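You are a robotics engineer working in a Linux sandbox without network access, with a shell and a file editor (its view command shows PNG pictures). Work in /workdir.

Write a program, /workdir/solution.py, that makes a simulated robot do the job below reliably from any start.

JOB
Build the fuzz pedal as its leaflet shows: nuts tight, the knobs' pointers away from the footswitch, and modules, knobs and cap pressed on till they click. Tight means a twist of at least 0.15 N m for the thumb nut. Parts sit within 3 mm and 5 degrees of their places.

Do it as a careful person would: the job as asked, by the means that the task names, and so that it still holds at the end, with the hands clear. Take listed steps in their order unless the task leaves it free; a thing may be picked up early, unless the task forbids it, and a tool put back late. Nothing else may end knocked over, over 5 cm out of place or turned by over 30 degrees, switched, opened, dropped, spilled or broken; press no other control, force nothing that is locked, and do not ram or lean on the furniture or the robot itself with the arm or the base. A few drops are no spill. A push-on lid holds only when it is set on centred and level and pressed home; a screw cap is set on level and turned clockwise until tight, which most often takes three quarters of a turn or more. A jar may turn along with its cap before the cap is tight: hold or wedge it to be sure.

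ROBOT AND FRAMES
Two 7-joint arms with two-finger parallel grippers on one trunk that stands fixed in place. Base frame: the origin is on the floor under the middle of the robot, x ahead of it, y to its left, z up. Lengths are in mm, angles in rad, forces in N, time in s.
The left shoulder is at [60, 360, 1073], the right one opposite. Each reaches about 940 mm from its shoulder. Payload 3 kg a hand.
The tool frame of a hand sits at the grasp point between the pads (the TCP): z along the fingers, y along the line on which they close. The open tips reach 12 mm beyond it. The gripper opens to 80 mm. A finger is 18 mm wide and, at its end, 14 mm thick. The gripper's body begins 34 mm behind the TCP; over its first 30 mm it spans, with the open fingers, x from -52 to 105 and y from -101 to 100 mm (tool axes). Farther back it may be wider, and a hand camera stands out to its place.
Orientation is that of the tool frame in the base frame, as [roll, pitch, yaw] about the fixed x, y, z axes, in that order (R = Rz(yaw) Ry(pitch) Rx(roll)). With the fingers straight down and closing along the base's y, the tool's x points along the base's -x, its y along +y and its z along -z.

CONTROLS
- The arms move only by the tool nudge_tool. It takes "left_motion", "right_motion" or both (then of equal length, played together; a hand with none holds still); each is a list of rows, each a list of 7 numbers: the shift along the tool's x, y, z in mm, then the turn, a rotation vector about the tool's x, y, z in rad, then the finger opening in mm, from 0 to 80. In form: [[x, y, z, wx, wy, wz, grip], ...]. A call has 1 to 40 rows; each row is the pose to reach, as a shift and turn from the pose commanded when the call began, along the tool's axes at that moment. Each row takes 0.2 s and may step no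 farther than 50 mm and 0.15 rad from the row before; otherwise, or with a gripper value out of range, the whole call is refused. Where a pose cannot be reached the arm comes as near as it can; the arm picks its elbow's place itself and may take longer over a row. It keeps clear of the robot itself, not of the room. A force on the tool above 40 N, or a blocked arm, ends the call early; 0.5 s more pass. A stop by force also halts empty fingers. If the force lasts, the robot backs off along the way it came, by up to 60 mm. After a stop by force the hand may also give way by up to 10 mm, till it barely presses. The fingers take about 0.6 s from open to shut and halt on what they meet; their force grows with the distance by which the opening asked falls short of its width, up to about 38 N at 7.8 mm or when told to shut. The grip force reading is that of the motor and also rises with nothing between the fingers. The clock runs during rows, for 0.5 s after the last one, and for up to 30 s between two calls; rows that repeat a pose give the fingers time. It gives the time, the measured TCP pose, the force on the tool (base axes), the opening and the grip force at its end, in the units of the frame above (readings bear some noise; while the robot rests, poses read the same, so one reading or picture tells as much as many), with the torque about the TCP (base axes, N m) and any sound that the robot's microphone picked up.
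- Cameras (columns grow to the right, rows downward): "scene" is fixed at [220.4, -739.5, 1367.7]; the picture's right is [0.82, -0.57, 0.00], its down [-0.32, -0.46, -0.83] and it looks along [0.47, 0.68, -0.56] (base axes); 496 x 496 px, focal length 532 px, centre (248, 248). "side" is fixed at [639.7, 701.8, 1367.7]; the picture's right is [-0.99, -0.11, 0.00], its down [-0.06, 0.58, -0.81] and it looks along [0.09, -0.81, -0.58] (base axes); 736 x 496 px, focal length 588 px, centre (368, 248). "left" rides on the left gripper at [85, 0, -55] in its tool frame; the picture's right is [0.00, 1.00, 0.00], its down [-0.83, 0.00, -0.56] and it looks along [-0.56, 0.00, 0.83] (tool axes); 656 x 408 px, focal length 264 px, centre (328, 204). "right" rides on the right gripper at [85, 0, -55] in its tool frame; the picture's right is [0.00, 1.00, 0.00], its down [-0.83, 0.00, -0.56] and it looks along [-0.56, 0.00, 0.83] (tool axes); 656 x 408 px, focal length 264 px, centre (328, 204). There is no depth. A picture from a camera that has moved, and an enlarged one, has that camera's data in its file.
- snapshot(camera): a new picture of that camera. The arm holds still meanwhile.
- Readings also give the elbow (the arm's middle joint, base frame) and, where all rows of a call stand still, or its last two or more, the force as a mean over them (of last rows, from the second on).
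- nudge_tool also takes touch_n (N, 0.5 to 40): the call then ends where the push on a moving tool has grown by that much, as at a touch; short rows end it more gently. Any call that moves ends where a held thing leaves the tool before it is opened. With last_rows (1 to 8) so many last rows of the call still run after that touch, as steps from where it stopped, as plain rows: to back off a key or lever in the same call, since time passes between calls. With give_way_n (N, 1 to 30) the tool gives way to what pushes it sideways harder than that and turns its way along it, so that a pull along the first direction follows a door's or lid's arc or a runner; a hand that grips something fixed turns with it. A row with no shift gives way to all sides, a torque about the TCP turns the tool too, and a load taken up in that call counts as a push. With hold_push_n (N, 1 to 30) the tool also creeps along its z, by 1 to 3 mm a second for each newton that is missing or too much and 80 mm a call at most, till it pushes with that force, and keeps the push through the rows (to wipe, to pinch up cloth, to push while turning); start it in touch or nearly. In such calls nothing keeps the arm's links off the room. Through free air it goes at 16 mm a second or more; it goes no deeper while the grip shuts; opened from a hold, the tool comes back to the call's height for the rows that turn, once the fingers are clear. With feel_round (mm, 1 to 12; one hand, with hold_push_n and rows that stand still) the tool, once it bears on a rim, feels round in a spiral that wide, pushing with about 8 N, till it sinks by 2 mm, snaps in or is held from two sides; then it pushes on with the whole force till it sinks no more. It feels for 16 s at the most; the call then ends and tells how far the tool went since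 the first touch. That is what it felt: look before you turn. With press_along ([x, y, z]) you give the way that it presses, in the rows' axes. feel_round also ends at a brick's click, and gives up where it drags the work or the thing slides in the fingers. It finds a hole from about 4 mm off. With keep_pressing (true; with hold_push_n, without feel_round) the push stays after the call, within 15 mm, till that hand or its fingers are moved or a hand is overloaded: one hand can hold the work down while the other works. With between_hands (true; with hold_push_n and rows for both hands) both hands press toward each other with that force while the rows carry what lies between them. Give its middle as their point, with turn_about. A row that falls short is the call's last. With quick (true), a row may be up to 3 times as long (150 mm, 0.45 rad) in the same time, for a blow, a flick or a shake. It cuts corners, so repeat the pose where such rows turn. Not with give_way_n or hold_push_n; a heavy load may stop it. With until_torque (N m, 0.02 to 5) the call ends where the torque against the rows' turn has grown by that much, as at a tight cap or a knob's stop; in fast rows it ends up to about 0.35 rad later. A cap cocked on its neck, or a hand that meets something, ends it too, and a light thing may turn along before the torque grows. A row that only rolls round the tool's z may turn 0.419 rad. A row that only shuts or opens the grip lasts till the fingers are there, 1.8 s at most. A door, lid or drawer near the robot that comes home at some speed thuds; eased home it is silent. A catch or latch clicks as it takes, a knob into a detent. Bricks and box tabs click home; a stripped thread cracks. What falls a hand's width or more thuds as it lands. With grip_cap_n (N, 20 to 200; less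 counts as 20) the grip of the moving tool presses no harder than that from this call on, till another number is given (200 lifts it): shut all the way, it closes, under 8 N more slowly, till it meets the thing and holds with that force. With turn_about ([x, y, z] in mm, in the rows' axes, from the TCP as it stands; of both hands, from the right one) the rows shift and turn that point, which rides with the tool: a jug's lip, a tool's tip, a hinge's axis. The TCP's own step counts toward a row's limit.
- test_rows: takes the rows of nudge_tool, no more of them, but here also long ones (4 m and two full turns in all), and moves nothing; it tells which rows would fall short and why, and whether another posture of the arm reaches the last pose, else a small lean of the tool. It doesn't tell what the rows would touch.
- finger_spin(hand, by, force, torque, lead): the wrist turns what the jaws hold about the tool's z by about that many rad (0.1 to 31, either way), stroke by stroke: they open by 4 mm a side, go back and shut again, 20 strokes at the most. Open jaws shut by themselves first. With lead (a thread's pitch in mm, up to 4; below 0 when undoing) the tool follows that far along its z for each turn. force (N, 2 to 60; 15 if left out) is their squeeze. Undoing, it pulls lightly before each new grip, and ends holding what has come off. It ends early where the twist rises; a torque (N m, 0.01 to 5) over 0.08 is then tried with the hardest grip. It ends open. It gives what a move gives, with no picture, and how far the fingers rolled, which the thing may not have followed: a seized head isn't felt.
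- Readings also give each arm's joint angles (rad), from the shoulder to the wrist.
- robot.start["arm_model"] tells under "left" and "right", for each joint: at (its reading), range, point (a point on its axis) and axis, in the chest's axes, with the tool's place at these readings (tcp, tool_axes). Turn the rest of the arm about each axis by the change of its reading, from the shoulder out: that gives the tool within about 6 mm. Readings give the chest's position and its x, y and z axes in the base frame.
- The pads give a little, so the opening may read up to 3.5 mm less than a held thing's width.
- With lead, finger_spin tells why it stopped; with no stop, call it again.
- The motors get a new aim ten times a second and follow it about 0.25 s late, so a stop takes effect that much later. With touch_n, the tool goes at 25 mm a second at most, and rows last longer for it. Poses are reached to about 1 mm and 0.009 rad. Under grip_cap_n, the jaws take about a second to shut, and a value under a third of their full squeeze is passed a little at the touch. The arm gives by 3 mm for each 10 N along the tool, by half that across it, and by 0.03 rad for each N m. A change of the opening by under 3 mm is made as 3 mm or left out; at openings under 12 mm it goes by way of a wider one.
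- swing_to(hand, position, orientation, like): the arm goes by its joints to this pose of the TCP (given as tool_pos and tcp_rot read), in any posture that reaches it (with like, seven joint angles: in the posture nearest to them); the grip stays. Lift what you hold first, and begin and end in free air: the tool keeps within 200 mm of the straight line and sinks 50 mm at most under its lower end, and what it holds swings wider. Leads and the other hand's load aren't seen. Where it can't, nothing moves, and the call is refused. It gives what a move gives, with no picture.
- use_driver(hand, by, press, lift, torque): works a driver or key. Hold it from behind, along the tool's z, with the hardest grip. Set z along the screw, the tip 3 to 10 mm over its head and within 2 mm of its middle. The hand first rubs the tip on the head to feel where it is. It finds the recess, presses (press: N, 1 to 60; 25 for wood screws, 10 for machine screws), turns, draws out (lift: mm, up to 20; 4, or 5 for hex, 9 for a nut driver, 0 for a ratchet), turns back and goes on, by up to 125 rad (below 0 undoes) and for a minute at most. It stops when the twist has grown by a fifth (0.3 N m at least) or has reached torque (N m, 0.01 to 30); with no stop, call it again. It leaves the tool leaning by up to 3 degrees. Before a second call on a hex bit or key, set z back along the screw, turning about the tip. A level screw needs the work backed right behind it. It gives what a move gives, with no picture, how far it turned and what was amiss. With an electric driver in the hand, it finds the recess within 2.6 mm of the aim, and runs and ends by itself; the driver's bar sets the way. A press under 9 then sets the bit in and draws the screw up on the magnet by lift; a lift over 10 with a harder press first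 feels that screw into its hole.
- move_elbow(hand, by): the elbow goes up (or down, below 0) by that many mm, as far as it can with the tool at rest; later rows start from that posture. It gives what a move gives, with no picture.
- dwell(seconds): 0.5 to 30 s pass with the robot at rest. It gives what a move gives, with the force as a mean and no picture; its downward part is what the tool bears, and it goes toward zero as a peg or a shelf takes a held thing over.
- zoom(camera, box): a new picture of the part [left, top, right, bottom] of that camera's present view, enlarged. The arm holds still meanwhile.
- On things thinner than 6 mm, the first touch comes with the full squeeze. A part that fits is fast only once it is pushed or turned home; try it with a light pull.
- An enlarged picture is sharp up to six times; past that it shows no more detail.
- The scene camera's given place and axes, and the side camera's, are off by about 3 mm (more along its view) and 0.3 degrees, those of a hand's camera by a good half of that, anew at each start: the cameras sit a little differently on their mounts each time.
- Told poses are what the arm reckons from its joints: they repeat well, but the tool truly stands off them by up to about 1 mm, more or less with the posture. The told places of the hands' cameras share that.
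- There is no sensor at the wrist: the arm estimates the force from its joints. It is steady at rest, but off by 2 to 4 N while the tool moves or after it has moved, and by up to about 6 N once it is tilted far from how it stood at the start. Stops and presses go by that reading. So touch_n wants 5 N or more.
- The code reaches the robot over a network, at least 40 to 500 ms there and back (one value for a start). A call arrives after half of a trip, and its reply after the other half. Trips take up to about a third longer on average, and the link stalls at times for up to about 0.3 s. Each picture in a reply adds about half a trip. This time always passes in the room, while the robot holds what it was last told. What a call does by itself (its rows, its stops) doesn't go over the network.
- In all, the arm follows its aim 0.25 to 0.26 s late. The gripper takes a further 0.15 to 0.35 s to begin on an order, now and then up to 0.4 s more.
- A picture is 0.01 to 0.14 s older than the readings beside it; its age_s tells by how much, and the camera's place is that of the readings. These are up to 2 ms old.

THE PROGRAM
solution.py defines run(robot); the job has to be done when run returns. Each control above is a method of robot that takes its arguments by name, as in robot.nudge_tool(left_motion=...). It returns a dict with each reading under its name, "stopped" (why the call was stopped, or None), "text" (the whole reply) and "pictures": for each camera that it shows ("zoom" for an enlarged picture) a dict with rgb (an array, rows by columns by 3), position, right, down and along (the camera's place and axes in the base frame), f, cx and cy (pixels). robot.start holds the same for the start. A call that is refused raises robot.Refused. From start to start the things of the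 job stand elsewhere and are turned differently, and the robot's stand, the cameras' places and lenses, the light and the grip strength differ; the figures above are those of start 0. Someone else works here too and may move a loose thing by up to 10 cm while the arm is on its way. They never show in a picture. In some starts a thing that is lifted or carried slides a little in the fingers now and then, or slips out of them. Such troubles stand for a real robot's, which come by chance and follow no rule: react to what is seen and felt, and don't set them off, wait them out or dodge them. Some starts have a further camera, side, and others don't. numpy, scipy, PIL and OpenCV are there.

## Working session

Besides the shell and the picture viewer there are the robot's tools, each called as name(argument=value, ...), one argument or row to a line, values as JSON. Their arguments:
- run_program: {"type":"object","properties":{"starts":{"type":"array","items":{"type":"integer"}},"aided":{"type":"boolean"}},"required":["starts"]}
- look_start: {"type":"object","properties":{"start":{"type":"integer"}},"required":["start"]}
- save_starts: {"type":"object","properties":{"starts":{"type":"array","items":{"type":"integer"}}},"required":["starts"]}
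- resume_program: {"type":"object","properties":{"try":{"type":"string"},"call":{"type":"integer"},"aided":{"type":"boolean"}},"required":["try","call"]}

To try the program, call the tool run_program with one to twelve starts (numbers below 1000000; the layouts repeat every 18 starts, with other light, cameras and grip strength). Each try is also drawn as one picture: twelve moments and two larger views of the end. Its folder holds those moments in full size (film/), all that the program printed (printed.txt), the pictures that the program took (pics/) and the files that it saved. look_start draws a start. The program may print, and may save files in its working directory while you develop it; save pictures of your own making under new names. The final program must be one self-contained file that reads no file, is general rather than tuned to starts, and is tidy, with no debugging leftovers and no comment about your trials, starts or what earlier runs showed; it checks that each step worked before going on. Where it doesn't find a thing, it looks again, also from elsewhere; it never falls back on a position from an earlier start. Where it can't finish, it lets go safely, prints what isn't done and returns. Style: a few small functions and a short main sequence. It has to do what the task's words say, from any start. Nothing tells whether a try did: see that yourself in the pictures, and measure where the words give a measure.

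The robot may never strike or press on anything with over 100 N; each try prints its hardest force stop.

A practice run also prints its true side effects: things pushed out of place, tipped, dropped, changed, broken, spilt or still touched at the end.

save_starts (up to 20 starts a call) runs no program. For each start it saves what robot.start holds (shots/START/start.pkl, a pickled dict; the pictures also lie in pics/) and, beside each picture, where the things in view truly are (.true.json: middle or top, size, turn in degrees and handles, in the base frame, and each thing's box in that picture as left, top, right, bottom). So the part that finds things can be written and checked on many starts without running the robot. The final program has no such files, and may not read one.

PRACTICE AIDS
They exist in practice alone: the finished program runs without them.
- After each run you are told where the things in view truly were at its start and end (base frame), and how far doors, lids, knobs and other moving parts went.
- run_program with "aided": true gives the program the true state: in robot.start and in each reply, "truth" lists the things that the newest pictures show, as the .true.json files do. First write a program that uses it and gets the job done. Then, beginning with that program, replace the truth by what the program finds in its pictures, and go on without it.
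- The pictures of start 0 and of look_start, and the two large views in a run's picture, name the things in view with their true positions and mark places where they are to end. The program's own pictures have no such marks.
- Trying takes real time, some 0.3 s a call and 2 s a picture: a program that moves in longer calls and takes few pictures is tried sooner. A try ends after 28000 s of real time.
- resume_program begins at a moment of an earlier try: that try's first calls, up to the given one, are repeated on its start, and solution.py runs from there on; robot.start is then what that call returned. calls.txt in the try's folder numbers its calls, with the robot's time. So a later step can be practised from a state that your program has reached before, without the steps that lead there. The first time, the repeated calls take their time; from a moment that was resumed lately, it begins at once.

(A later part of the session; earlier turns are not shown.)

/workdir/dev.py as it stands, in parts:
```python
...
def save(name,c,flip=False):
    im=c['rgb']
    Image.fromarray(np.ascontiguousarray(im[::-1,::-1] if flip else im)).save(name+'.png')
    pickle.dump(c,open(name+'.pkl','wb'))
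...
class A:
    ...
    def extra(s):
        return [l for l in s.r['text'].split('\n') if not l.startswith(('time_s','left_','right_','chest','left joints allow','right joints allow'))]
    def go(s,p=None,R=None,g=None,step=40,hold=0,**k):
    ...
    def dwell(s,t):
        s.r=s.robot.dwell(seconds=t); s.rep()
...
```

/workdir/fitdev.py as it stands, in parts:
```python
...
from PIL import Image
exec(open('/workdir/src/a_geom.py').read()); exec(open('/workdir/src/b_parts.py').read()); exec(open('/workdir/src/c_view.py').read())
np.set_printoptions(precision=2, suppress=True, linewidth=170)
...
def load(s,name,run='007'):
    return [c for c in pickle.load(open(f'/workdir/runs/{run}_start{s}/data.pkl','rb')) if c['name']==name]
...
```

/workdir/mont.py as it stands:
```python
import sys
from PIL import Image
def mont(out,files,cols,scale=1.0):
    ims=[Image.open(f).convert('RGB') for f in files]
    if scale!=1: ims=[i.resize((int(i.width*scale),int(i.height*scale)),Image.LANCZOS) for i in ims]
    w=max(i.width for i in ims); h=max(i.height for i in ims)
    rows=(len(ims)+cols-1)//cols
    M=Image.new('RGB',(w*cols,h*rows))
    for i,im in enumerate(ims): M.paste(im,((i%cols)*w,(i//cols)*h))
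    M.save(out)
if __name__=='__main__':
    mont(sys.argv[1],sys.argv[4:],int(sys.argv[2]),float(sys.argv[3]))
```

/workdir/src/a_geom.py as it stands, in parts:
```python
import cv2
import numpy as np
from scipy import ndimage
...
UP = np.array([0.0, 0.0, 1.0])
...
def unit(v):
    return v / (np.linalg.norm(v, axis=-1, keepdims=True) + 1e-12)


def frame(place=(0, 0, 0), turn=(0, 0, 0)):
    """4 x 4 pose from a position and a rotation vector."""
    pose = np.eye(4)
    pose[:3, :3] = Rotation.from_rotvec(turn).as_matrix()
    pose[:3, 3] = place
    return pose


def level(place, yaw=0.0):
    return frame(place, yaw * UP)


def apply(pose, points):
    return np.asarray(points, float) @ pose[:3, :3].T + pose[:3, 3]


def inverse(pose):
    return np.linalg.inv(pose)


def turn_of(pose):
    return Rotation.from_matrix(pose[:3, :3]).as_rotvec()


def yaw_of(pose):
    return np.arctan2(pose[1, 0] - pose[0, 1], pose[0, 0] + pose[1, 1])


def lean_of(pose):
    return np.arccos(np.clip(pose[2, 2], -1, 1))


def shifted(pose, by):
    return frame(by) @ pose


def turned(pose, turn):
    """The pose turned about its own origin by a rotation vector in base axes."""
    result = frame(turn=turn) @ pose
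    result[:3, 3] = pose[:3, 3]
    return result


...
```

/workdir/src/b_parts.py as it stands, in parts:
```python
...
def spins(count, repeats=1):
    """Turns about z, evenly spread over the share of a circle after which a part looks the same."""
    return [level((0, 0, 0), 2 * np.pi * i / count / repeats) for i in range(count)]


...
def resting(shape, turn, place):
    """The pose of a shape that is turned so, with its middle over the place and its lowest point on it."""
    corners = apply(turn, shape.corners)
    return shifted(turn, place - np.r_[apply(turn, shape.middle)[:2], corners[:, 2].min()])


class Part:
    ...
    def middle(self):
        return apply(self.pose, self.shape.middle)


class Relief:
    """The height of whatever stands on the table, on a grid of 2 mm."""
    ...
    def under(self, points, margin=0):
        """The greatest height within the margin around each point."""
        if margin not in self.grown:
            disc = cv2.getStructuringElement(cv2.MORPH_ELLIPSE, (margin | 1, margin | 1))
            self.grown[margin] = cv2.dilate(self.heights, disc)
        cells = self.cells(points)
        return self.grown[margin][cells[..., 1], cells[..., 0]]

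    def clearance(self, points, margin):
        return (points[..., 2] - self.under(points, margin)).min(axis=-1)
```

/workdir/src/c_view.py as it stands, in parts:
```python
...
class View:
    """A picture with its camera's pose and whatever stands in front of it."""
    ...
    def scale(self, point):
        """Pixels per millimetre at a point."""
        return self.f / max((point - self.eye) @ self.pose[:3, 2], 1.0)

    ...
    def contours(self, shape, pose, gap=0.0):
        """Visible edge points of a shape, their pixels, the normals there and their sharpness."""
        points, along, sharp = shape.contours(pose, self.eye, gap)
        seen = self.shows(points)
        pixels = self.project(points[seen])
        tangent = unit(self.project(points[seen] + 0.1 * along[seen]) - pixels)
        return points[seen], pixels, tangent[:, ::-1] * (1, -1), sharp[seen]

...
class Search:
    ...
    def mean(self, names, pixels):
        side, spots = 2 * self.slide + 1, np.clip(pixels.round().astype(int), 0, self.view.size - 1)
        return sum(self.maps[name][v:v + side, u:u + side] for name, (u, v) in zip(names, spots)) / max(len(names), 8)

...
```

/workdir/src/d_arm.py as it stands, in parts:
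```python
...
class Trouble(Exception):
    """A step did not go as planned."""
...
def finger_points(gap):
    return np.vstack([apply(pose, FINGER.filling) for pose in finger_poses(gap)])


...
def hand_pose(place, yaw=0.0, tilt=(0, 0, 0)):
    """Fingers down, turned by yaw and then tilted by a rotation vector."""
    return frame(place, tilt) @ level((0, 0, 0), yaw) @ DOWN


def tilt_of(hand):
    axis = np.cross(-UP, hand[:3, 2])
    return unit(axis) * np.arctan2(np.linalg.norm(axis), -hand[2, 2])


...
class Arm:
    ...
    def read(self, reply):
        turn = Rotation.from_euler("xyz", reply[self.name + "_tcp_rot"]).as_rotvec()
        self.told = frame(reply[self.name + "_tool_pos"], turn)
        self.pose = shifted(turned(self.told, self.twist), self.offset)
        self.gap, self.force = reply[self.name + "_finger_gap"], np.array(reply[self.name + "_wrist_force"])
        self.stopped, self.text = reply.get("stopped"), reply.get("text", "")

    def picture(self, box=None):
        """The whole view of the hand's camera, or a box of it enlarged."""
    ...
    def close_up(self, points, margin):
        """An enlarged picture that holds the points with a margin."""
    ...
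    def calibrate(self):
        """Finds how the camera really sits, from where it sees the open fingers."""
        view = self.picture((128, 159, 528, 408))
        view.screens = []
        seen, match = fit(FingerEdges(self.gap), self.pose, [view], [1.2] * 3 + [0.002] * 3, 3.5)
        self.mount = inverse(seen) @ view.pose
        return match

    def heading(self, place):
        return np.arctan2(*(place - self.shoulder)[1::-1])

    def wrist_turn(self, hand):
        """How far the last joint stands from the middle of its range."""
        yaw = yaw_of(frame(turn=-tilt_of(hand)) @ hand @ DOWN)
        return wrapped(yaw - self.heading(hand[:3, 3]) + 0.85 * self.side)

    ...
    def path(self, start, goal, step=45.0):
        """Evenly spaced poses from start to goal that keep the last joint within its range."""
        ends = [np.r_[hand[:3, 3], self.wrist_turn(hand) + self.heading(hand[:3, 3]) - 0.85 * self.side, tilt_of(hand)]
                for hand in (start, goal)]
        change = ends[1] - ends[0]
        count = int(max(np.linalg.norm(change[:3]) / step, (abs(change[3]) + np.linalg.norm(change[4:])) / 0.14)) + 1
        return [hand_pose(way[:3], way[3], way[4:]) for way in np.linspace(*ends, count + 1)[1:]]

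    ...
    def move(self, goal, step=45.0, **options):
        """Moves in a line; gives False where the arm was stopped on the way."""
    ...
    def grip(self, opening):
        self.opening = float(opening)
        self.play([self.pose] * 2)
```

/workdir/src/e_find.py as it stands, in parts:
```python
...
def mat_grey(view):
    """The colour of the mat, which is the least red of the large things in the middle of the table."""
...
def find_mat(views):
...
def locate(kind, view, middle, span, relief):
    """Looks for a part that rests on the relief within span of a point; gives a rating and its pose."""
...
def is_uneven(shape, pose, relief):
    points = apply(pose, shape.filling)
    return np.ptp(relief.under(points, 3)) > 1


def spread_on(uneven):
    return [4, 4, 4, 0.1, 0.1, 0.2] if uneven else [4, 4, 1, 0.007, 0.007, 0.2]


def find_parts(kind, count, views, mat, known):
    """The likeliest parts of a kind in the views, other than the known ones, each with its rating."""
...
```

```bash
cd /workdir && cat > src/f_plan.py <<'EOF'


# ---------------------------------------------------------------- planning

Grasp = namedtuple("Grasp", "pose width cost straight")
Plan = namedtuple("Plan", "cost arm grasp goal")

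# Where a part is taken: a point of it, the directions of closing with the width there and whether
# they leave room in the pedal, and how far the fingertips may pass the point.
MODULE_GRIP = ((0, 0, 9.5), [(90, 16, True), (0, 12.1, False)], (1.5,))
GRIPS = {"case": ((-58.4, 0, 33), [(0, 3.2, True)], (6,)),
         "battery": ((-1, 0, 13), [(90, 26.4, True)], (3,)),
         "board": ((*SWITCH, 15), [(90, 18, True), (0, 18, False)], (2,)),
         "red": MODULE_GRIP, "yellow": MODULE_GRIP,
         "lid": ((2, 0, 14), [(0, 10, True), (90, 40, True)], (7, 4)),
         "nut": ((0, 0, 8.5), [(angle, 24.2, True) for angle in range(0, 180, 30)], (5, 1)),
         "knob": ((0, 0, 8.25), [(angle, 18.8, True) for angle in range(0, 180, 15)], (4, 0.5)),
         "cap": ((0, 0, 6.6), [(angle, 24.1, True) for angle in range(0, 180, 15)], (3, -0.5))}
TILTS = (0, 0.15, -0.15, 0.3, -0.3, 0.42, -0.42, 0.55, -0.55)
STEEPEST = 1.0
HALF_TURN, OVERTURN = level((0, 0, 0), np.pi), frame((0, 0, 19), (0, np.pi, 0))
MODULE_TWINS = [UPRIGHT, HALF_TURN, OVERTURN, HALF_TURN @ OVERTURN]
TWINS = {"red": MODULE_TWINS, "yellow": MODULE_TWINS, "nut": spins(12), "cap": spins(12)}


def grasps(part):
    """Poses of the hand on a part, in the part's frame."""
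    point, closings, bites = GRIPS[part.kind]
    for angle, width, roomy in closings:
        for half in spins(2):
            square = hand_pose(point, np.radians(angle - 90)) @ half
            quarter = max(range(4), key=lambda i: -(part.pose @ square @ frame(turn=(0, i * np.pi / 2, 0)))[2, 2])
            for tilt in TILTS:
                for rank, bite in enumerate(bites):
                    pose = square @ frame(turn=(0, quarter * np.pi / 2 + tilt, 0)) @ frame((0, 0, bite - TIP))
                    yield Grasp(pose, width, 0.3 * rank + 0.5 * abs(tilt), roomy and (not tilt or part.kind == "lid"))


def has_room(hand, gap, finger_relief, palm_relief):
    return (finger_relief.clearance(apply(hand, finger_points(gap)), 2) > 0.9
            and palm_relief.clearance(apply(hand, PALM), 6) > 3)


def picks(bench, part):
    """The ways to take a part up from where it lies, the easiest first."""
    others, everything, found = bench.relief(part), bench.relief(), []
    for grasp in grasps(part):
        hand = part.pose @ grasp.pose
        for arm in bench.arms:
            effort = arm.effort(hand)
            if effort < 1.2 and has_room(hand, grasp.width + 8, others, everything):
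                turn = np.linalg.norm(turn_of(inverse(arm.pose) @ hand))
                change = 0.1 * min(turn, 1) if arm is bench.active else 0.15
                tight = not has_room(hand, grasp.width + 18, others, everything)
                found.append(Plan(effort + grasp.cost + change + 0.3 * tight, arm, grasp, None))
    return sorted(found, key=lambda plan: plan.cost)


def plan_direct(bench, part, seat):
    """The best way to bring a part to a pose with a single grasp, if there is one."""
    found, relief = [], bench.relief(part)
    for plan in picks(bench, part):
        for twin in TWINS.get(part.kind, [UPRIGHT]) if plan.grasp.straight else ():
            hand = seat @ twin @ plan.grasp.pose
            effort, turn = plan.arm.effort(hand), plan.arm.wrist_turn(hand)
            if effort < 0.8 and relief.clearance(apply(hand, PALM), 2) > 2:
                swing = abs(turn - plan.arm.wrist_turn(part.pose @ plan.grasp.pose))
                found.append(plan._replace(cost=plan.cost + effort + 0.03 * swing, goal=seat @ twin))
    return min(found, key=lambda plan: plan.cost, default=None)


def free_spots(bench, part, relief):
    """Places on the bare mat with room for a part and the fingers round it, the nearest first."""
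    room = int(min(part.shape.radius + 14, 46))
    grid = np.stack(np.meshgrid(np.arange(-152, 153, 12), np.arange(-348, 349, 12), 0), axis=-1).reshape(-1, 3)
    spots = apply(bench.mat.pose, grid)
    spots = spots[relief.under(spots, room) < spots[:, 2] + 1]
    return sorted(spots, key=lambda spot: np.linalg.norm(spot - part.middle) + max(0, spot[0] - 720))


def set_down_pose(part, grasp, spot, yaw):
    """The part as nearly upright on a spot as the hand can put it, with the hand at a yaw."""
    pose = level((0, 0, 0), yaw - yaw_of(frame(turn=-tilt_of(grasp)) @ grasp @ DOWN))
    tilt = tilt_of(pose @ grasp)
    return resting(part.shape, turned(pose, unit(tilt) * min(0, STEEPEST - np.linalg.norm(tilt))), spot)


def plan_aside(bench, part):
    """The best way to stand a part upright on a free spot within easy reach, if there is one."""
    relief, reserved = bench.relief(part), bench.relief(part, also=bench.route)
    spots, options = free_spots(bench, part, reserved), []
    for plan in picks(bench, part):
        for twin in TWINS.get(part.kind, [UPRIGHT])[::2][:2]:
            tilt = np.linalg.norm(tilt_of(twin @ plan.grasp.pose))
            if tilt < STEEPEST + (0.5 if part.kind == "knob" else 0.3):
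                options.append((plan.cost + 2 * max(0, tilt - STEEPEST), plan, twin, tilt))
    for _, plan, twin, tilt in sorted(options, key=lambda option: option[0])[:16]:
        arm, grasp = plan.arm, twin @ plan.grasp.pose
        if tilt > 0.65 and grasp[2, 0] < 0:
            continue
        turn = arm.wrist_turn(part.pose @ plan.grasp.pose)
        for spot in spots:
            found = []
            for yaw in arm.heading(spot) + np.pi + np.arange(1 if tilt > 0.65 else 12) * np.pi / 6:
                pose = set_down_pose(part, grasp, spot, yaw)
                hand, points = pose @ grasp, apply(pose, part.shape.filling)
                effort = arm.effort(hand) + arm.effort(hand_pose(hand[:3, 3], yaw)) * 10
                if (effort < tilt + 1.6 and np.abs(reserved.under(points, 5) - spot[2]).max() < 1
                        and has_room(hand, plan.grasp.width + 8, relief, relief)):
                    found.append(plan._replace(cost=effort + 0.2 * abs(arm.wrist_turn(hand) - turn), goal=pose @ twin))
            if found:
                return min(found, key=lambda plan: plan.cost)
    return None


def route_to(case, goal):
    """Copies of the case along its way to a goal."""
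    turn = turn_of(inverse(case.pose) @ goal)
    return [Part("case", shifted(case.pose @ frame(turn=share * turn), share * (goal - case.pose)[:3, 3]))
            for share in np.linspace(0, 1, 6)]


def in_the_way(bench, route):
    swept = Relief(bench.mat, route)
    return [part for part in bench.loose() if
            swept.under(apply(part.pose, part.shape.filling), 10).max() > bench.mat.pose[2, 3] + 20]


def plan_route(bench):
    """The way of the case to where both hands reach all of it from above, with the least to clear."""
    case = bench.first("case")
    routes = [route_to(case, level((x, y, case.pose[2, 3]))) for x in (690, 675) for y in (0, 12, -12, 24, -24)]
    return min(routes, key=lambda route: sum(part.shape.radius + 20 for part in in_the_way(bench, route)))
EOF
cat > src/g_bench.py <<'EOF'


# ---------------------------------------------------------------- moving things

class Bench:
    """The two arms and what is known of the things on the table."""

    def __init__(self, robot):
        self.arms = [Arm(robot, "left"), Arm(robot, "right")]
        self.mat, self.parts, self.route, self.active = None, [], [], None

    def first(self, kind):
        return next(part for part in self.parts if part.kind == kind)

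    def loose(self):
        return [part for part in self.parts if not part.mounted]

    def relief(self, without=None, also=()):
        return Relief(self.mat, [part for part in [*self.parts, *also] if part is not without])

    def shift_pedal(self, member, pose):
        change = pose @ inverse(member.pose)
        for part in self.parts:
            if part.mounted:
                part.pose = change @ part.pose

    def screen(self, view, part):
        """The view, with everything but one part as things that may hide it."""
        view = copy(view)
        view.screens = view.screens + [(other.shape, other.pose) for other in self.parts if other is not part]
        return view

    def overview(self, arm):
        """A sharp picture of the hand's half of the table from straight above."""
        arm.opening = 80.0
        arm.go(shifted(arm.pose, max(0, 950 - arm.pose[2, 3]) * UP))
        arm.go(hand_pose((640, 240 * arm.side, 1060), np.pi, (0, -0.6, 0)))
        if self.mat is None:
            arm.calibrate()
        whole = arm.picture()
        boxes = [(left, top, left + 246, top + 153) for top in (27, 180) for left in (82, 328)]
        tiles = [arm.picture(box) for box in boxes]
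        evened = [tile.rgb * (whole.rgb[top:bottom, left:right].mean(axis=(0, 1)) / tile.rgb.mean(axis=(0, 1)))
                  for tile, (left, top, right, bottom) in zip(tiles, boxes)]
        rgb = np.vstack([np.hstack(evened[:2]), np.hstack(evened[2:])]).clip(0, 255).astype(np.uint8)
        view = View(rgb, tiles[0].f, tiles[0].centre, whole.pose, arm.grey, whole.screens)
        arm.grey = view.grey = mat_grey(view)
        return view

    def survey(self):
        """Finds the pedal and all loose parts anew."""
        views = [self.overview(arm) for arm in sorted(self.arms, key=lambda arm: arm is not self.active)]
        self.active, self.mat = None, self.mat or find_mat(views)
        self.parts = [part for part in self.parts if part.mounted]
        for kind in dict.fromkeys(KIT):
            missing = KIT.count(kind) - sum(part.kind == kind for part in self.parts)
            if missing:
                self.parts += [part for _, part in find_parts(kind, missing, views, self.mat, self.parts)[:missing]]
        self.first("case").mounted = True

    def engage(self, arm):
        """Makes room for one arm by drawing the other back."""
        if arm is not self.active:
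            self.park(next(other for other in self.arms if other is not arm))
            self.active = arm

    def park(self, arm):
        arm.go(shifted(arm.pose, max(0, 900 - arm.pose[2, 3]) * UP))
        arm.go(hand_pose((540, 430 * arm.side, 1000), -1.2 * arm.side))

    def travel(self, arm, goal):
        """Goes up, across and down to a pose, no higher than the things on the way call for."""
        self.engage(arm)
        points = [PALM, finger_points(max(arm.opening, arm.gap))]
        points = np.vstack(points + ([apply(arm.hold, arm.held.shape.filling)] if arm.held else []))
        relief = self.relief(arm.held)
        needed = max(pose[2, 3] + 8 - relief.clearance(apply(pose, points), 8)
                     for pose in [arm.pose] + arm.path(arm.pose, goal, 10))
        if arm.pose[2, 3] < needed:
            arm.go(shifted(arm.pose, (needed - arm.pose[2, 3]) * UP), 15 if arm.held else 30)
        arm.go(shifted(goal, max(0, needed - goal[2, 3]) * UP))

    def look(self, arm, part):
        """Finds a part near where it was, from the hand's present place; gives the picture."""
        view = self.screen(arm.close_up(apply(part.pose, part.shape.corners), 12), part)
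        rating, pose = locate(part.kind, view, part.middle, 12, self.relief(part))
        if rating < 1.0:
            raise Trouble(f"the {part.kind} is not where it was")
        part.pose = pose
        return view

    def approach(self, part, planner):
        """Brings a hand over a part and plans anew with what it sees there."""
        plan = planner()
        for _ in range(3):
            arm = plan.arm
            arm.opening = plan.grasp.width + 8
            self.travel(arm, shifted(part.pose @ plan.grasp.pose, 65 * UP))
            view = self.look(arm, part)
            plan = planner()
            if plan.arm is arm and np.linalg.norm(turn_of(inverse(arm.pose) @ part.pose @ plan.grasp.pose)) < 0.5:
                return plan, view
        raise Trouble(f"no steady way to take the {part.kind}")

    def take(self, part, planner):
        """Grips a part; gives the plan that goes with the grip."""
        plan, high = self.approach(part, planner)
        arm, grasp = plan.arm, plan.grasp
        arm.opening = grasp.width + 8
        self.travel(arm, shifted(part.pose @ grasp.pose, 45 * UP))
        arm.go(shifted(part.pose @ grasp.pose, 20 * UP), 8, touch_n=10)
        low = self.screen(arm.close_up(apply(part.pose, part.shape.corners), 6), part)
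        spread = spread_on(is_uneven(part.shape, part.pose, self.relief(part)))
        part.pose, match = fit(part.shape, part.pose, [high, low], spread, 1.5)
        arm.go(shifted(part.pose @ grasp.pose, 12 * UP), 4, touch_n=8)
        arm.go(part.pose @ grasp.pose, 3, touch_n=8)
        arm.grip(0)
        if not -4 < arm.gap - grasp.width < 2:
            raise Trouble(f"the fingers missed the {part.kind}")
        arm.held, arm.hold = part, inverse(arm.pose) @ part.pose
        return plan

    def release(self, arm, by=8.0):
        if arm.held:
            arm.held.pose, arm.held = arm.pose @ arm.hold, None
        arm.grip(min(80, arm.gap + by))
        arm.move(shifted(arm.pose, 25 * UP), 8)

    def set_aside(self, part):
        plan = self.take(part, lambda: required(plan_aside(self, part), part))
        arm, hand = plan.arm, plan.goal @ inverse(plan.arm.hold)
        self.travel(arm, shifted(hand, 20 * UP))
        arm.move(shifted(hand, 15 * UP), 20)
        arm.move(shifted(hand, 3 * UP), 3, touch_n=8) and arm.move(hand, 1, touch_n=6)
        self.release(arm)
        part.pose = resting(part.shape, level((0, 0, 0), yaw_of(part.pose)), np.r_[part.middle[:2], self.mat.pose[2, 3]])


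def required(plan, part):
    if plan is None:
        raise Trouble(f"no way to take the {part.kind}")
    return plan
EOF
python3 - <<'EOF'
s=open('/workdir/src/a_geom.py').read()
s=s.replace('import cv2\n','from collections import namedtuple\nfrom copy import copy\n\nimport cv2\n',1)
open('/workdir/src/a_geom.py','w').write(s)
EOF
cat > lib.py <<'EOF'
import glob,pickle,sys,time
for _f in sorted(glob.glob('/workdir/src/[a-h]_*.py')): exec(compile(open(_f).read(),_f,'exec'))
np.set_printoptions(precision=2, suppress=True, linewidth=170)
EOF
cat > t_plan.py <<'EOF'
exec(open('/workdir/lib.py').read())
class R: pass
SEAT={'battery':[(-29.75,38,6)],'board':[(0,0,12)],'red':[(16,21,13.8)],'yellow':[(16,-21,13.8)],'lid':[(0,0,39)],'nut':[(*s,42) for s in STUDS],'knob':[(*s,45) for s in SHAFTS],'cap':[(*SWITCH,48)]}
for n in map(int,sys.argv[1:]):
    r=R(); r.start=pickle.load(open(f'shots/{n}/start.pkl','rb')); b=Bench(r); t0=time.time()
    m,ps=pickle.load(open(f'v/found{n}.pkl','rb')); b.mat=Part('mat',m); b.parts=[Part(k,p) for k,p in ps]; case=b.first('case'); case.mounted=True
    b.route=plan_route(b); line=f'L{n} {b.route[-1].pose[:2,3]}'
    def aside(p):
        global line
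        pl=plan_aside(b,p)
        if pl is None: line+=f' !!{p.kind}{p.middle.round()} picks={len(picks(b,p))}'; return
        line+=f' >{p.kind}({pl.arm.name[0]} {np.linalg.norm(tilt_of(p.pose@pl.grasp.pose)):.2f}/{np.linalg.norm(tilt_of(pl.goal@pl.grasp.pose)):.2f} d{np.linalg.norm((pl.goal-p.pose)[:2,3]):.0f})'
        g=pl.goal if pl.goal[2,2]>0 else pl.goal@OVERTURN
        p.pose=resting(p.shape,level((0,0,0),yaw_of(g)),np.r_[apply(g,p.shape.middle)[:2],m[2,3]])
    for p in in_the_way(b,b.route): aside(p)
    pl=plan_direct(b,case,b.route[-1].pose); line+=' | case '+(pl.arm.name[0] if pl else '!!'); case.pose=b.route[-1].pose; b.route=[]
    for kind,seats in SEAT.items():
        for s in seats:
            p=[q for q in b.loose() if q.kind==kind][0]; seat=case.pose@level(s); pl=plan_direct(b,p,seat)
            if pl is None: aside(p); pl=plan_direct(b,p,seat)
            if pl is None: line+=f' !!!{kind}'
            elif pl.cost>.6: line+=f' {kind}:{pl.cost:.1f}'
            p.pose=seat; p.mounted=True
    print(line,f'{time.time()-t0:.0f}s',flush=True)
EOF
export OMP_NUM_THREADS=1; python3 t_survey.py 0 1 2 3 4 5 6 7 8 > o1.txt & python3 t_survey.py 9 10 11 12 13 14 15 16 17 > o2.txt; wait; cat o1.txt o2.txt | sed 's/mat.*knob/knob/'
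python3 t_plan.py 0 1 2 3 4 5 6 7 8 > o1.txt & python3 t_plan.py 9 10 11 12 13 14 15 16 17 > o2.txt; wait; cat o1.txt o2.txt
```

```text
L0 knob 2.05 1.75 1.67 [1.21] 9s
L1 knob 2.07 1.97 1.64 [1.25] 9s
L2 knob 1.90 1.87 1.74 [1.45] 9s
L3 knob 2.11 1.89 1.56 [1.03] 8s
L4 knob 1.95 1.91 1.68 [1.05] 9s
L5 knob 1.85 1.66 1.62 [1.13] 8s
L6 knob 2.00 1.70 1.61 [1.07] 8s
L7 knob 1.92 1.87 1.63 [1.18] 8s
L8 knob 1.96 1.94 1.57 BAD(e5 dy7 lean0/28) [1.10] 8s
L9 knob 1.80 1.48 1.70 [1.50] 9s
L10 knob 1.87 1.79 1.37 [1.56] 8s
L11 knob 1.89 1.88 1.74 [1.36] 8s
L12 knob 2.08 2.04 1.96 [1.06] 8s
L13 knob 2.19 BAD(e5 dy14 lean0/0) 1.76 1.39 [1.38] 8s
L14 knob 2.06 2.02 1.63 [1.09] 8s
L15 knob 2.00 1.94 1.78 [1.07] 9s
L16 knob 2.06 1.74 1.56 [1.03] 8s
L17 knob 1.84 1.77 1.65 [1.15] 8s
L0 [690.  24.] >yellow(r 0.30/1.00 d92) >cap(l 0.00/0.00 d19) | case r !!board[882. 208. 773.] picks=0 !!!board !!red[639. 117. 753.] picks=0 !!!red lid:0.9 2s
L1 [690.   0.] | case r >board(l 0.14/0.15 d94) >red(l 0.43/1.00 d15) >yellow(r 0.29/1.00 d78) 2s
L2 [690.   0.] >nut(l 0.00/0.00 d30) | case r >red(l 0.42/1.00 d13) !!yellow[751. 203. 755.] picks=0 !!!yellow 2s
L3 [690.   0.] >nut(l 0.00/0.00 d88) >cap(l 0.00/0.00 d11) | case l >red(l 0.43/1.00 d9) >yellow(l 0.42/1.00 d100) 3s
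L4 [690.  24.] >red(r 0.42/1.00 d27) >cap(l 0.00/0.00 d12) | case l !!board[892. 324. 774.] picks=0 !!!board >yellow(r 0.42/1.00 d27) >knob(r 0.30/0.30 d12) 2s
L5 [690.  24.] >yellow(r 0.42/1.00 d59) >nut(l 0.00/0.00 d36) | case r >red(l 0.42/1.00 d10) 2s
L6 [690.   0.] !!red[666. -46. 753.] picks=6 >knob(l 0.00/0.00 d20) | case r !!red[666. -46. 753.] picks=0 !!!red >yellow(l 0.42/1.00 d11) >nut(l 0.16/0.15 d105) 2s
L7 [690.   0.] >lid(l 0.01/0.00 d106) >yellow(l 0.42/1.00 d86) >cap(l 0.00/0.00 d33) >knob(r 0.00/0.00 d101) | case l >battery(l 0.13/0.15 d29) !!board[905. 343. 756.] picks=0 !!!board >red(l 0.42/1.00 d269) >knob(r 0.00/0.00 d0) !!!knob >knob(r 0.55/0.55 d167) 3s
L8 [690.  12.] >red(r 0.42/1.00 d21) >yellow(l 0.42/1.00 d126) >cap(l 0.00/0.00 d65) | case l >red(r 0.30/0.30 d0) !!!red >nut(l 0.15/0.15 d114) knob:0.6 >cap(r 0.15/0.15 d0) !!!cap 3s
L9 [690.   0.] >cap(l 0.42/0.42 d62) | case r >red(l 0.42/1.00 d217) !!!red >yellow(r 0.30/1.00 d29) >knob(r 0.15/1.00 d74) 2s
L10 [690.  12.] !!knob[855.  -6. 755.] picks=0 | case r >red(r 0.42/1.00 d18) >yellow(r 0.42/1.00 d25) >knob(r 0.55/0.55 d162) knob:0.6 14s
L11 [690.  24.] >red(r 0.42/1.00 d29) | case l >red(l 0.30/0.30 d0) !!!red !!yellow[744. 267. 760.] picks=0 !!!yellow 2s
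L12 [690.  24.] >red(l 0.30/1.00 d42) | case r !!board[838. 177. 781.] picks=0 !!!board >yellow(l 0.42/1.00 d11) >nut(l 0.42/0.42 d94) 2s
L13 [690.   0.] | case r !!red[606.  16. 753.] picks=0 !!!red !!yellow[615. -92. 753.] picks=0 !!!yellow 2s
L14 [690.  24.] >nut(l 0.00/0.00 d7) | case l !!board[769. 394. 759.] picks=0 !!!board !!red[604.  60. 758.] picks=0 !!!red >yellow(l 0.30/1.00 d14) >knob(r 0.15/0.15 d5) !!!knob 2s
L15 [690.   0.] >lid(r 0.06/0.15 d132) >nut(r 0.01/0.00 d97) >nut(r 0.00/0.00 d51) >knob(r 0.00/0.00 d59) | case l !!red[770. 302. 758.] picks=0 !!!red !!yellow[860. 249. 755.] picks=0 !!!yellow 3s
L16 [690.   0.] | case r >red(l 0.42/1.00 d15) !!yellow[851.  93. 752.] picks=2 !!!yellow 2s
L17 [690.   0.] >cap(l 0.00/0.00 d14) | case l >board(l 0.29/0.30 d145) >red(l 0.42/1.00 d10) >yellow(r 0.42/1.00 d5) !!!yellow lid:0.8 3s
```

```bash
cd /workdir && cat > hooks.py <<'EOF'
# development only: logging, overlays, checkpoints
import os
from PIL import Image
np.set_printoptions(precision=2, suppress=True, linewidth=200)
CALLS=[0]; NOW=[0.0]; PIC=[0]; LAST={}
class Spy:
    def __init__(s,r): s.r=r; s.start=r.start; s.Refused=r.Refused
    def __getattr__(s,n):
        f=getattr(s.r,n)
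        def g(**k):
            CALLS[0]+=1; out=f(**k); NOW[0]=out.get('time_s',NOW[0]); LAST['r']=out; return out
        return g
def ptxt(p): return f'{p[:3,3]} yaw {np.degrees(yaw_of(p)):.1f} lean {np.degrees(lean_of(p)):.1f}'
def extra(text): return ' | '.join(l for l in text.split('\n') if l and not l.startswith(('time_s','left_','right_','chest','left joints allow','right joints allow')))
def say(*a): print(f'[{CALLS[0]} {NOW[0]:.0f}s]',*a,flush=True)
_play=Arm.play
def play(s,poses,**k):
    _play(s,poses,**k); g=poses[-1]
    say('   ',s.name[0],len(poses),s.pose[:3,3],'e',s.pose[:3,3]-g[:3,3],(turn_of(s.pose@inverse(g))*1000).round(),'F',s.force,'g',s.opening,s.gap,k or '',extra(s.text)[:260])
Arm.play=play
def overlay(view,shape,pose,k=1.0):
    im=cv2.resize(view.rgb,None,fx=k,fy=k,interpolation=cv2.INTER_CUBIC)
    _,px,n,sharp=view.contours(shape,pose,4/view.scale(apply(pose,shape.middle)))
    for p,s in zip(px,sharp): cv2.circle(im,tuple(int(round(x)) for x in ((p+0.5)*k-0.5)*16),12,(0,255,255) if s else (255,0,255),-1,cv2.LINE_AA,4)
    return im
_fit=fit
def fit(shape,pose,views,*a,**k):
    out,m=_fit(shape,pose,views,*a,**k)
    if views[-1].rgb.shape[1]<=656:
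        name=next((n for n,s in SHAPES.items() if s is shape),'fingers'); PIC[0]+=1; os.makedirs('o',exist_ok=True)
        Image.fromarray(overlay(views[-1],shape,out)).save(f'o/{CALLS[0]:04d}_{name}_{PIC[0]%10}.jpg',quality=88)
        say('  fit',name,len(views),f'm {m:.2f}',ptxt(out),'d',apply(out,shape.middle)-apply(pose,shape.middle),np.degrees(turn_of(out@inverse(pose))))
    return out,m
Bench.fit_hook=None
_survey=Bench.survey
def survey(s,*a,**k):
    _survey(s,*a,**k); say('SURVEY mat',ptxt(s.mat.pose))
    for p in s.parts: say('  ',p.kind,p.middle,f'yaw {np.degrees(yaw_of(p.pose)):.1f} lean {np.degrees(lean_of(p.pose)):.1f}')
Bench.survey=survey
def checkpoint(b,tag):
    st=dict(calls=CALLS[0],mat=b.mat.pose,parts=[{k:v for k,v in p.__dict__.items() if k!='shape'} for p in b.parts],route=[p.pose for p in b.route],active=b.active and b.active.name,
            more={k:v for k,v in b.__dict__.items() if k not in('arms','mat','parts','route','active','robot')},
            arms=[{k:(b.parts.index(v) if k=='held' and v else v) for k,v in a.__dict__.items() if k!='robot'} for a in b.arms])
    os.makedirs('/workdir/cp',exist_ok=True); a=b.arms[0]
    pickle.dump(st,open(f'/workdir/cp/{tag}_{CALLS[0]}_{NOW[0]:.1f}.pkl','wb')); say('CHECKPOINT',tag)
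def restore(robot):
    t=robot.start.get('time_s',0)
    if not t: return None
    fs=sorted(glob.glob(f'/workdir/cp/*_{t:.1f}.pkl'),key=os.path.getmtime); st=pickle.load(open(fs[-1],'rb')); CALLS[0]=st['calls']; NOW[0]=t
    b=Bench.__new__(Bench); b.__dict__.update(st['more']); b.robot=robot; b.mat=Part('mat',st['mat']); b.parts=[]
    for d in st['parts']: p=Part(d['kind'],d['pose']); p.__dict__.update(d); b.parts.append(p)
    b.route=[Part('case',p) for p in st['route']]; b.arms=[]
    for d in st['arms']:
        a=Arm.__new__(Arm); a.__dict__.update(d); a.robot=robot; a.held=None if d['held'] is None else b.parts[d['held']]; b.arms.append(a)
    b.active=next((a for a in b.arms if a.name==st['active']),None); say('RESTORED',fs[-1]); return b
def truth_now(robot,*names):
    for t in LAST['r'].get('truth',[]) or []:
        if any(n in t['name'] for n in names): say('   truth',t['name'],t['centre'],t['yaw'],t.get('tilt'),t.get('foot_top_z'))
EOF
cat > solution.py <<'EOF'
exec(open('/workdir/lib.py').read()); exec(open('/workdir/hooks.py').read())
def run(robot):
    robot=Spy(robot); b=Bench(robot); b.survey()
    for a in b.arms: say(a.name,'mount',(inverse(MOUNT)@a.mount)[:3,3],turn_of(inverse(MOUNT)@a.mount)*1000,a.offset,a.twist*1000,a.grey)
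    L,R=b.arms; case=b.first('case')
    for arm,xy in ((L,(680,200)),(R,(670,-180))):
        arm.opening=0; g=hand_pose((*xy,748+30),np.pi); b.travel(arm,g); arm.go(g); arm.picture()
        say('offset',arm.offset,arm.twist*1000)
        arm.go(hand_pose((*xy,748+17),np.pi),3); arm.move(hand_pose((*xy,748+3),np.pi),.5,touch_n=6)
        r=robot.dwell(seconds=.5); arm.read(r); say('touch',arm.pose[:3,3],arm.force)
        for i in range(3): arm.play([shifted(arm.pose,-1*UP)]*3)
        arm.go(shifted(arm.pose,30*UP))
    b.route=plan_route(b)
    for p in in_the_way(b,b.route): b.set_aside(p)
    checkpoint(b,'cleared')
    goal=b.route[-1].pose
    plan=b.take(case,lambda:plan_direct(b,case,goal)); arm=plan.arm
    arm.move(goal@inverse(arm.hold),8); b.release(arm); b.route=[]
    arm.go(shifted(arm.pose,60*UP)); b.look(arm,case)
    checkpoint(b,'dragged')
EOF
```

```text
(no output)
```

run_program(
  starts=[2],
)

```text
start 2: the program ran to its end; ended at 123 s after 71 calls; force stops 0; side effects: none; picture: runs/011_start2/film.png
truly, at the start (base frame, mm): nine volt battery middle [641.0, 305.0, 757.0], turned 154.0 degrees; circuit board middle [788.0, 346.0, 770.0], turned 110.0 degrees; pedal lid middle [823.0, -259.0, 767.0], turned -90.0 degrees; red clipping module middle [635.0, 156.0, 754.0], turned -32.0 degrees; yellow clipping module middle [751.0, 203.0, 754.0], turned 68.0 degrees; thumb nut middle [684.0, -250.0, 754.0], turned 94.0 degrees; thumb nut middle [620.0, -59.0, 754.0], turned 123.0 degrees; pedal knob middle [610.0, -124.0, 756.0], turned -173.0 degrees; pedal knob middle [719.0, -140.0, 756.0], turned 162.0 degrees; pedal knob middle [734.0, -379.0, 756.0], turned -146.0 degrees; footswitch cap middle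 [612.0, -351.0, 754.0], turned -56.0 degrees; pedal board middle [753.0, -14.0, 748.0], turned -90.0 degrees; pedal case middle [808.0, -14.0, 776.0], turned -90.0 degrees
truly, at the end (base frame, mm): nine volt battery middle [641.0, 305.0, 757.0], turned 154.0 degrees; circuit board middle [788.0, 346.0, 770.0], turned 110.0 degrees; pedal lid middle [823.0, -259.0, 767.0], turned -90.0 degrees; red clipping module middle [635.0, 156.0, 754.0], turned -32.0 degrees; yellow clipping module middle [751.0, 203.0, 754.0], turned 68.0 degrees; thumb nut middle [684.0, -250.0, 754.0], turned 94.0 degrees; thumb nut middle [601.0, -84.0, 754.0], turned 101.0 degrees; pedal knob middle [610.0, -124.0, 756.0], turned -173.0 degrees; pedal knob middle [719.0, -140.0, 756.0], turned 162.0 degrees; pedal knob middle [734.0, -379.0, 756.0], turned -146.0 degrees; footswitch cap middle [612.0, -351.0, 754.0], turned -56.0 degrees; pedal case middle [691.0, 2.0, 776.0], turned -90.0 degrees; pedal board middle [753.0, -14.0, 748.0], turned -90.0 degrees; pedal leaflet middle [1084.0, 33.0, 873.0], turned -96.0 degrees
50 89s]     r 2 [621.07 -60.94 762.56] e [-0.1  0.1  0. ] [-3.  5.  6.] F [-0.1  0.1  0. ] g 0.0 24.0  
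[51 90s]     r 3 [621.57 -60.74 772.06] e [0.5  0.2  0.26] [ 0.  2. -0.] F [-0.9 -0.1 -0.9] g 0.0 24.0  
[52 92s]     r 5 [602.17 -87.04 783.66] e [-0.   -0.22 -0.12] [-3. -5. -0.] F [-0.2 -1.5 -0.4] g 0.0 24.0  
[53 93s]     r 3 [601.67 -86.14 778.16] e [-0.5   0.68 -0.62] [3. 7. 2.] F [-0.2 -1.5  1.1] g 0.0 24.0  
[54 95s]     r 6 [602.57 -87.44 767.16] e [ 0.4  -0.62  0.38] [ 1. -3. -5.] F [ 0.4 -1.8  0.5] g 0.0 24.0 {'touch_n': 8} 
[55 97s]     r 6 [602.17 -86.44 764.26] e [-0.    0.38  0.48] [ 0. -4.  4.] F [ 0.9 -1.3  0.1] g 0.0 24.0 {'touch_n': 6} 
[56 98s]     r 2 [602.17 -86.44 764.36] e [0.  0.  0.1] [ 0.  0. -0.] F [ 0.8 -1.3  0.4] g 32.0 32.0  
[57 100s]     r 6 [601.77 -86.14 789.06] e [-0.4  0.3 -0.3] [ 0.  0. -0.] F [ 0.3 -1.1  0.9] g 32.0 32.0  
[57 100s] CHECKPOINT cleared
[58 101s]     r 3 [602.57 -86.44 807.26] e [ 0.8  -0.3  -0.52] [ 0.  0. -0.] F [ 1.  -0.2 -0.4] g 11.2 11.0  
[59 104s]     r 10 [751.27 -15.24 852.76] e [ 0.15 -0.17  0.19] [-1. -1. -1.] F [-0.2 -0.9  0.6] g 11.2 11.0  
[60 104s]   fit case 1 m 0.69 [806.45 -17.13 746.88] yaw -0.0 lean 0.1 d [-0.89 -2.12 -1.53] [-0.1   0.01 -0.04]
[61 106s]     r 3 [748.11 -17.44 830.58] e [ 0.05 -0.42 -0.31] [-1.  1.  1.] F [ 0.  -0.7  1.3] g 11.2 11.0  
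[62 108s]     r 6 [747.51 -16.74 805.98] e [-0.55  0.28  0.09] [-1.  1.  1.] F [ 0.  -0.6 -0.1] g 11.2 11.0 {'touch_n': 10} 
[63 108s]   fit case 2 m 0.63 [806.48 -17.14 746.7 ] yaw -0.0 lean 0.1 d [ 0.03 -0.01 -0.18] [ 0.01 -0.02  0.02]
[64 110s]     r 5 [747.81 -17.07 797.84] e [-0.27 -0.02  0.14] [-1.  1.  1.] F [-1.2 -0.3  0.7] g 11.2 11.0 {'touch_n': 8} 
[65 113s]     r 7 [748.61 -16.97 785.54] e [ 0.53  0.08 -0.16] [ 3.  3. -4.] F [-0.3 -0.2  1.7] g 11.2 11.0 {'touch_n': 8} 
[66 114s]     r 2 [748.61 -16.97 785.74] e [0.  0.  0.2] [-0.  0.  3.] F [-0.6 -0.5  2.1] g 0.0 3.4  
[67 118s]     r 17 [632.21   0.13 786.84] e [ 0.08  0.04 -0.67] [-2. -1. -3.] F [1.3 0.  0.2] g 0.0 3.4  
[68 120s]     r 2 [632.21   0.53 787.44] e [0.  0.4 0.6] [-0. -1. -0.] F [-0.3 -0.4  0.3] g 11.4 11.3  
[69 122s]     r 6 [631.91   0.43 812.34] e [-0.3 -0.1 -0.1] [0. 1. 0.] F [ 0.6 -0.2 -0.4] g 11.4 11.3  
[70 123s]     r 4 [632.41   0.03 872.64] e [ 0.5 -0.4  0.3] [ 0. -0. -0.] F [-0.9 -1.  -0.8] g 11.4 11.3  
[71 123s]   fit case 1 m 0.68 [689.37  -0.64 746.64] yaw -0.4 lean 0.2 d [-0.54 -0.08 -1.77] [-0.16 -0.05 -0.36]
[71 123s] CHECKPOINT dragged
```

```bash
cd /workdir && sed -i "s|^def say.*|def say(*a): print(f'[{CALLS[0]} {NOW[0]:.0f}s]',*a,file=open('log.txt','a'))|" hooks.py && grep -n -v "^\[[0-9]* [0-9]*s\]     [lr] .*g 80" runs/011_start2/printed.txt | head -62 | cut -c1-330; python3 mont.py v/a.png 3 0.8 runs/011_start2/o/*
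```

```text
4:[4 8s]   fit fingers 1 m 1.00 [ 641.52  239.67 1059.02] yaw 179.4 lean 145.5 d [-0.2   0.13 -0.44] [-0.02 -0.02 -0.08]
8:[13 18s]   fit fingers 1 m 1.00 [ 639.64 -240.3  1059.31] yaw 179.0 lean 145.6 d [ 0.13  0.13 -0.2 ] [ 0.02 -0.01  0.03]
9:[18 18s] SURVEY mat [754.61 -14.94 748.41] yaw 0.0 lean 0.0
10:[18 18s]    case [809.5  -15.   776.41] yaw 0.1 lean 0.2
11:[18 18s]    lid [ 823.39 -259.7   769.98] yaw 0.1 lean 0.7
12:[18 18s]    board [789.21 345.56 770.49] yaw -160.2 lean 0.2
13:[18 18s]    battery [643.08 304.98 756.7 ] yaw -115.7 lean 0.5
14:[18 18s]    red [637.22 154.97 755.44] yaw 58.0 lean 89.9
15:[18 18s]    yellow [753.22 201.99 754.69] yaw 159.8 lean 90.1
16:[18 18s]    nut [ 685.76 -250.95  753.76] yaw -7.9 lean 0.0
17:[18 18s]    nut [622.54 -60.67 755.19] yaw 14.0 lean 0.2
18:[18 18s]    cap [ 613.94 -351.81  753.72] yaw 5.8 lean 0.1
19:[18 18s]    knob [ 735.97 -380.47  753.7 ] yaw -57.7 lean 0.4
20:[18 18s]    knob [ 611.87 -125.55  756.79] yaw -84.7 lean 0.2
21:[18 18s]    knob [ 720.5  -141.46  757.06] yaw -107.5 lean 0.3
22:[18 18s] left mount [ 0.13 -0.2  -0.44] [-0.29 -0.33 -1.4 ] [ 1.29 -0.12 -0.13] [ 0.37 -1.97  1.43] [58.78 56.94 45.1 ]
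23:[18 18s] right mount [ 0.13  0.13 -0.2 ] [-0.1   0.29  0.61] [-0.4  -0.51 -0.69] [ 0.35 -1.97 -0.08] [72.91 72.23 60.51]
26:[21 38s]     l 9 [680.69 200.68 788.57] e [ 0.69  0.68 -0.14] [ 4. -4.  1.] F [-0.2  0.5 -0.5] g 0 0.0  
27:[22 39s]     l 3 [679.49 200.38 778.17] e [-0.51  0.38  0.17] [ 4. -4.  1.] F [ 0.1 -0.6  0.8] g 0 0.0  
28:[23 39s] offset [ 0.99 -0.13 -0.39] [ 0.21 -1.39  0.41]
29:[24 42s]     l 7 [680.09 199.97 765.11] e [ 0.09 -0.03  0.11] [-3.  1.  0.] F [ 0.3 -1.4  0.4] g 0 0.0  
30:[25 46s]     l 31 [679.99 199.97 759.01] e [-0.01 -0.03  8.01] [-1.  1.  0.] F [-2.3 -0.8  5.9] g 0 0.0 {'touch_n': 6} stopped in row 19 (left hand): the force on the tool changed by as much as was asked; the commanded pose now lies on the row's line, as far along as the tool got
31:[26 47s] touch [680.09 199.97 759.11] [-2.6 -0.5  5.1]
32:[27 49s]     l 3 [681.19 199.87 758.91] e [ 1.1 -0.1  0.8] [ 0. -0. -0.] F [-1.2 -1.4  2.8] g 0 0.0  
33:[28 50s]     l 3 [680.69 199.67 758.81] e [-0.5 -0.2  0.9] [ 2.  0. -0.] F [-0.5 -1.2  2.7] g 0 0.0  
34:[29 52s]     l 3 [680.69 199.77 758.31] e [0.  0.1 0.5] [-0. -0. -0.] F [-4.8 -0.4 12.6] g 0 0.0  
35:[30 54s]     l 3 [680.69 199.87 785.21] e [ 0.   0.1 -3.1] [-4. -0.  0.] F [ 0.  -1.9  0.4] g 0 0.0  
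36:[31 55s]     l 5 [681.59 199.37 900.61] e [ 0.9  -0.5   0.61] [ 0. -0. -0.] F [ 0.9  0.6 -1.1] g 0 0.0  
37:[32 59s]     l 16 [ 540.99  431.07 1000.01] e [0.99 1.07 0.01] [ 2. -0.  2.] F [-2.2  0.1 -0.7] g 0 0.0  
38:[33 63s]     r 16 [ 669.1  -179.91  779.81] e [-0.9   0.09 -0.45] [-4.  1. -2.] F [-1.2 -1.8  0.4] g 0 0.0  
39:[34 64s]     r 3 [ 670.2  -179.81  777.61] e [ 0.2   0.19 -0.39] [4. 3. 5.] F [-0.9 -0.9  0.4] g 0 0.0  
40:[35 64s] offset [-0.65 -0.44 -0.51] [ 0.58 -0.42  1.73]
41:[36 67s]     r 7 [ 669.75 -180.34  765.59] e [-0.25 -0.34  0.59] [-1. -3. -1.] F [-0.4 -1.3  1. ] g 0 0.0  
42:[37 72s]     r 32 [ 669.75 -179.84  759.39] e [-0.25  0.16  8.39] [-1. -2. -1.] F [-4.2 -2.5  9. ] g 0 0.0 {'touch_n': 6} stopped in row 21 (right hand): the force on the tool changed by as much as was asked; the commanded pose now lies on the row's line, as far along as the tool got
43:[38 73s] touch [ 669.95 -179.84  759.39] [-0.3 -1.3  0. ]
44:[39 74s]     r 3 [ 670.25 -181.04  758.89] e [ 0.3 -1.2  0.5] [0. 1. 0.] F [-4.6 -2.3 14.1] g 0 0.0  
45:[40 75s]     r 3 [ 669.95 -181.04  758.79] e [-0.3  0.   0.9] [ 1. -0.  1.] F [-0.3 -1.7  5.7] g 0 0.0  
46:[41 76s]     r 3 [ 669.85 -180.94  758.79] e [-0.1  0.1  1. ] [-0.  2.  0.] F [-1.7 -1.8  8.4] g 0 0.0  
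47:[42 78s]     r 3 [ 669.65 -180.04  785.49] e [-0.2  0.9 -3.3] [-0. -2. -2.] F [ 0.  -1.1 -0.7] g 0 0.0  
48:[43 80s]     r 6 [623.55 -61.14 829.49] e [ 0.99 -0.5   0.3 ] [1. 0. 4.] F [ 0.9  0.4 -2.1] g 32.2 32.0  
49:[44 80s]   fit nut 1 m 0.81 [621.24 -60.84 746.46] yaw 17.4 lean 0.1 d [-0.94  0.45 -1.95] [ 0.06 -0.04  2.43]
50:[45 82s]     r 3 [620.24 -60.79 806.93] e [-0.98  0.07 -0.03] [-1.  4. -6.] F [-0.1 -0.2 -1.7] g 32.2 32.0  
51:[46 84s]     r 6 [621.44 -61.09 782.13] e [ 0.22 -0.23  0.17] [ 3. -5.  3.] F [-0.2  0.1  0. ] g 32.2 32.0 {'touch_n': 10} 
52:[47 84s]   fit nut 2 m 0.82 [621.64 -60.91 747.19] yaw 18.3 lean 0.3 d [ 0.38 -0.08  0.72] [ 0.04 -0.2   0.87]
53:[48 85s]     r 4 [621.87 -60.94 774.26] e [ 0.3   0.   -0.42] [-0. -1. -2.] F [-1.  -0.4  0.1] g 32.2 32.0 {'touch_n': 8} 
54:[49 87s]     r 6 [621.17 -61.04 762.56] e [-0.4  -0.1  -0.12] [-0. -1. -2.] F [-0.6  0.   0.9] g 32.2 32.0 {'touch_n': 8} 
55:[50 89s]     r 2 [621.07 -60.94 762.56] e [-0.1  0.1  0. ] [-3.  5.  6.] F [-0.1  0.1  0. ] g 0.0 24.0  
56:[51 90s]     r 3 [621.57 -60.74 772.06] e [0.5  0.2  0.26] [ 0.  2. -0.] F [-0.9 -0.1 -0.9] g 0.0 24.0  
57:[52 92s]     r 5 [602.17 -87.04 783.66] e [-0.   -0.22 -0.12] [-3. -5. -0.] F [-0.2 -1.5 -0.4] g 0.0 24.0  
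58:[53 93s]     r 3 [601.67 -86.14 778.16] e [-0.5   0.68 -0.62] [3. 7. 2.] F [-0.2 -1.5  1.1] g 0.0 24.0  
59:[54 95s]     r 6 [602.57 -87.44 767.16] e [ 0.4  -0.62  0.38] [ 1. -3. -5.] F [ 0.4 -1.8  0.5] g 0.0 24.0 {'touch_n': 8} 
60:[55 97s]     r 6 [602.17 -86.44 764.26] e [-0.    0.38  0.48] [ 0. -4.  4.] F [ 0.9 -1.3  0.1] g 0.0 24.0 {'touch_n': 6} 
61:[56 98s]     r 2 [602.17 -86.44 764.36] e [0.  0.  0.1] [ 0.  0. -0.] F [ 0.8 -1.3  0.4] g 32.0 32.0  
62:[57 100s]     r 6 [601.77 -86.14 789.06] e [-0.4  0.3 -0.3] [ 0.  0. -0.] F [ 0.3 -1.1  0.9] g 32.0 32.0  
63:[57 100s] CHECKPOINT cleared
64:[58 101s]     r 3 [602.57 -86.44 807.26] e [ 0.8  -0.3  -0.52] [ 0.  0. -0.] F [ 1.  -0.2 -0.4] g 11.2 11.0  
65:[59 104s]     r 10 [751.27 -15.24 852.76] e [ 0.15 -0.17  0.19] [-1. -1. -1.] F [-0.2 -0.9  0.6] g 11.2 11.0  
66:[60 104s]   fit case 1 m 0.69 [806.45 -17.13 746.88] yaw -0.0 lean 0.1 d [-0.89 -2.12 -1.53] [-0.1   0.01 -0.04]
67:[61 106s]     r 3 [748.11 -17.44 830.58] e [ 0.05 -0.42 -0.31] [-1.  1.  1.] F [ 0.  -0.7  1.3] g 11.2 11.0  
68:[62 108s]     r 6 [747.51 -16.74 805.98] e [-0.55  0.28  0.09] [-1.  1.  1.] F [ 0.  -0.6 -0.1] g 11.2 11.0 {'touch_n': 10} 
69:[63 108s]   fit case 2 m 0.63 [806.48 -17.14 746.7 ] yaw -0.0 lean 0.1 d [ 0.03 -0.01 -0.18] [ 0.01 -0.02  0.02]
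70:[64 110s]     r 5 [747.81 -17.07 797.84] e [-0.27 -0.02  0.14] [-1.  1.  1.] F [-1.2 -0.3  0.7] g 11.2 11.0 {'touch_n': 8} 
```

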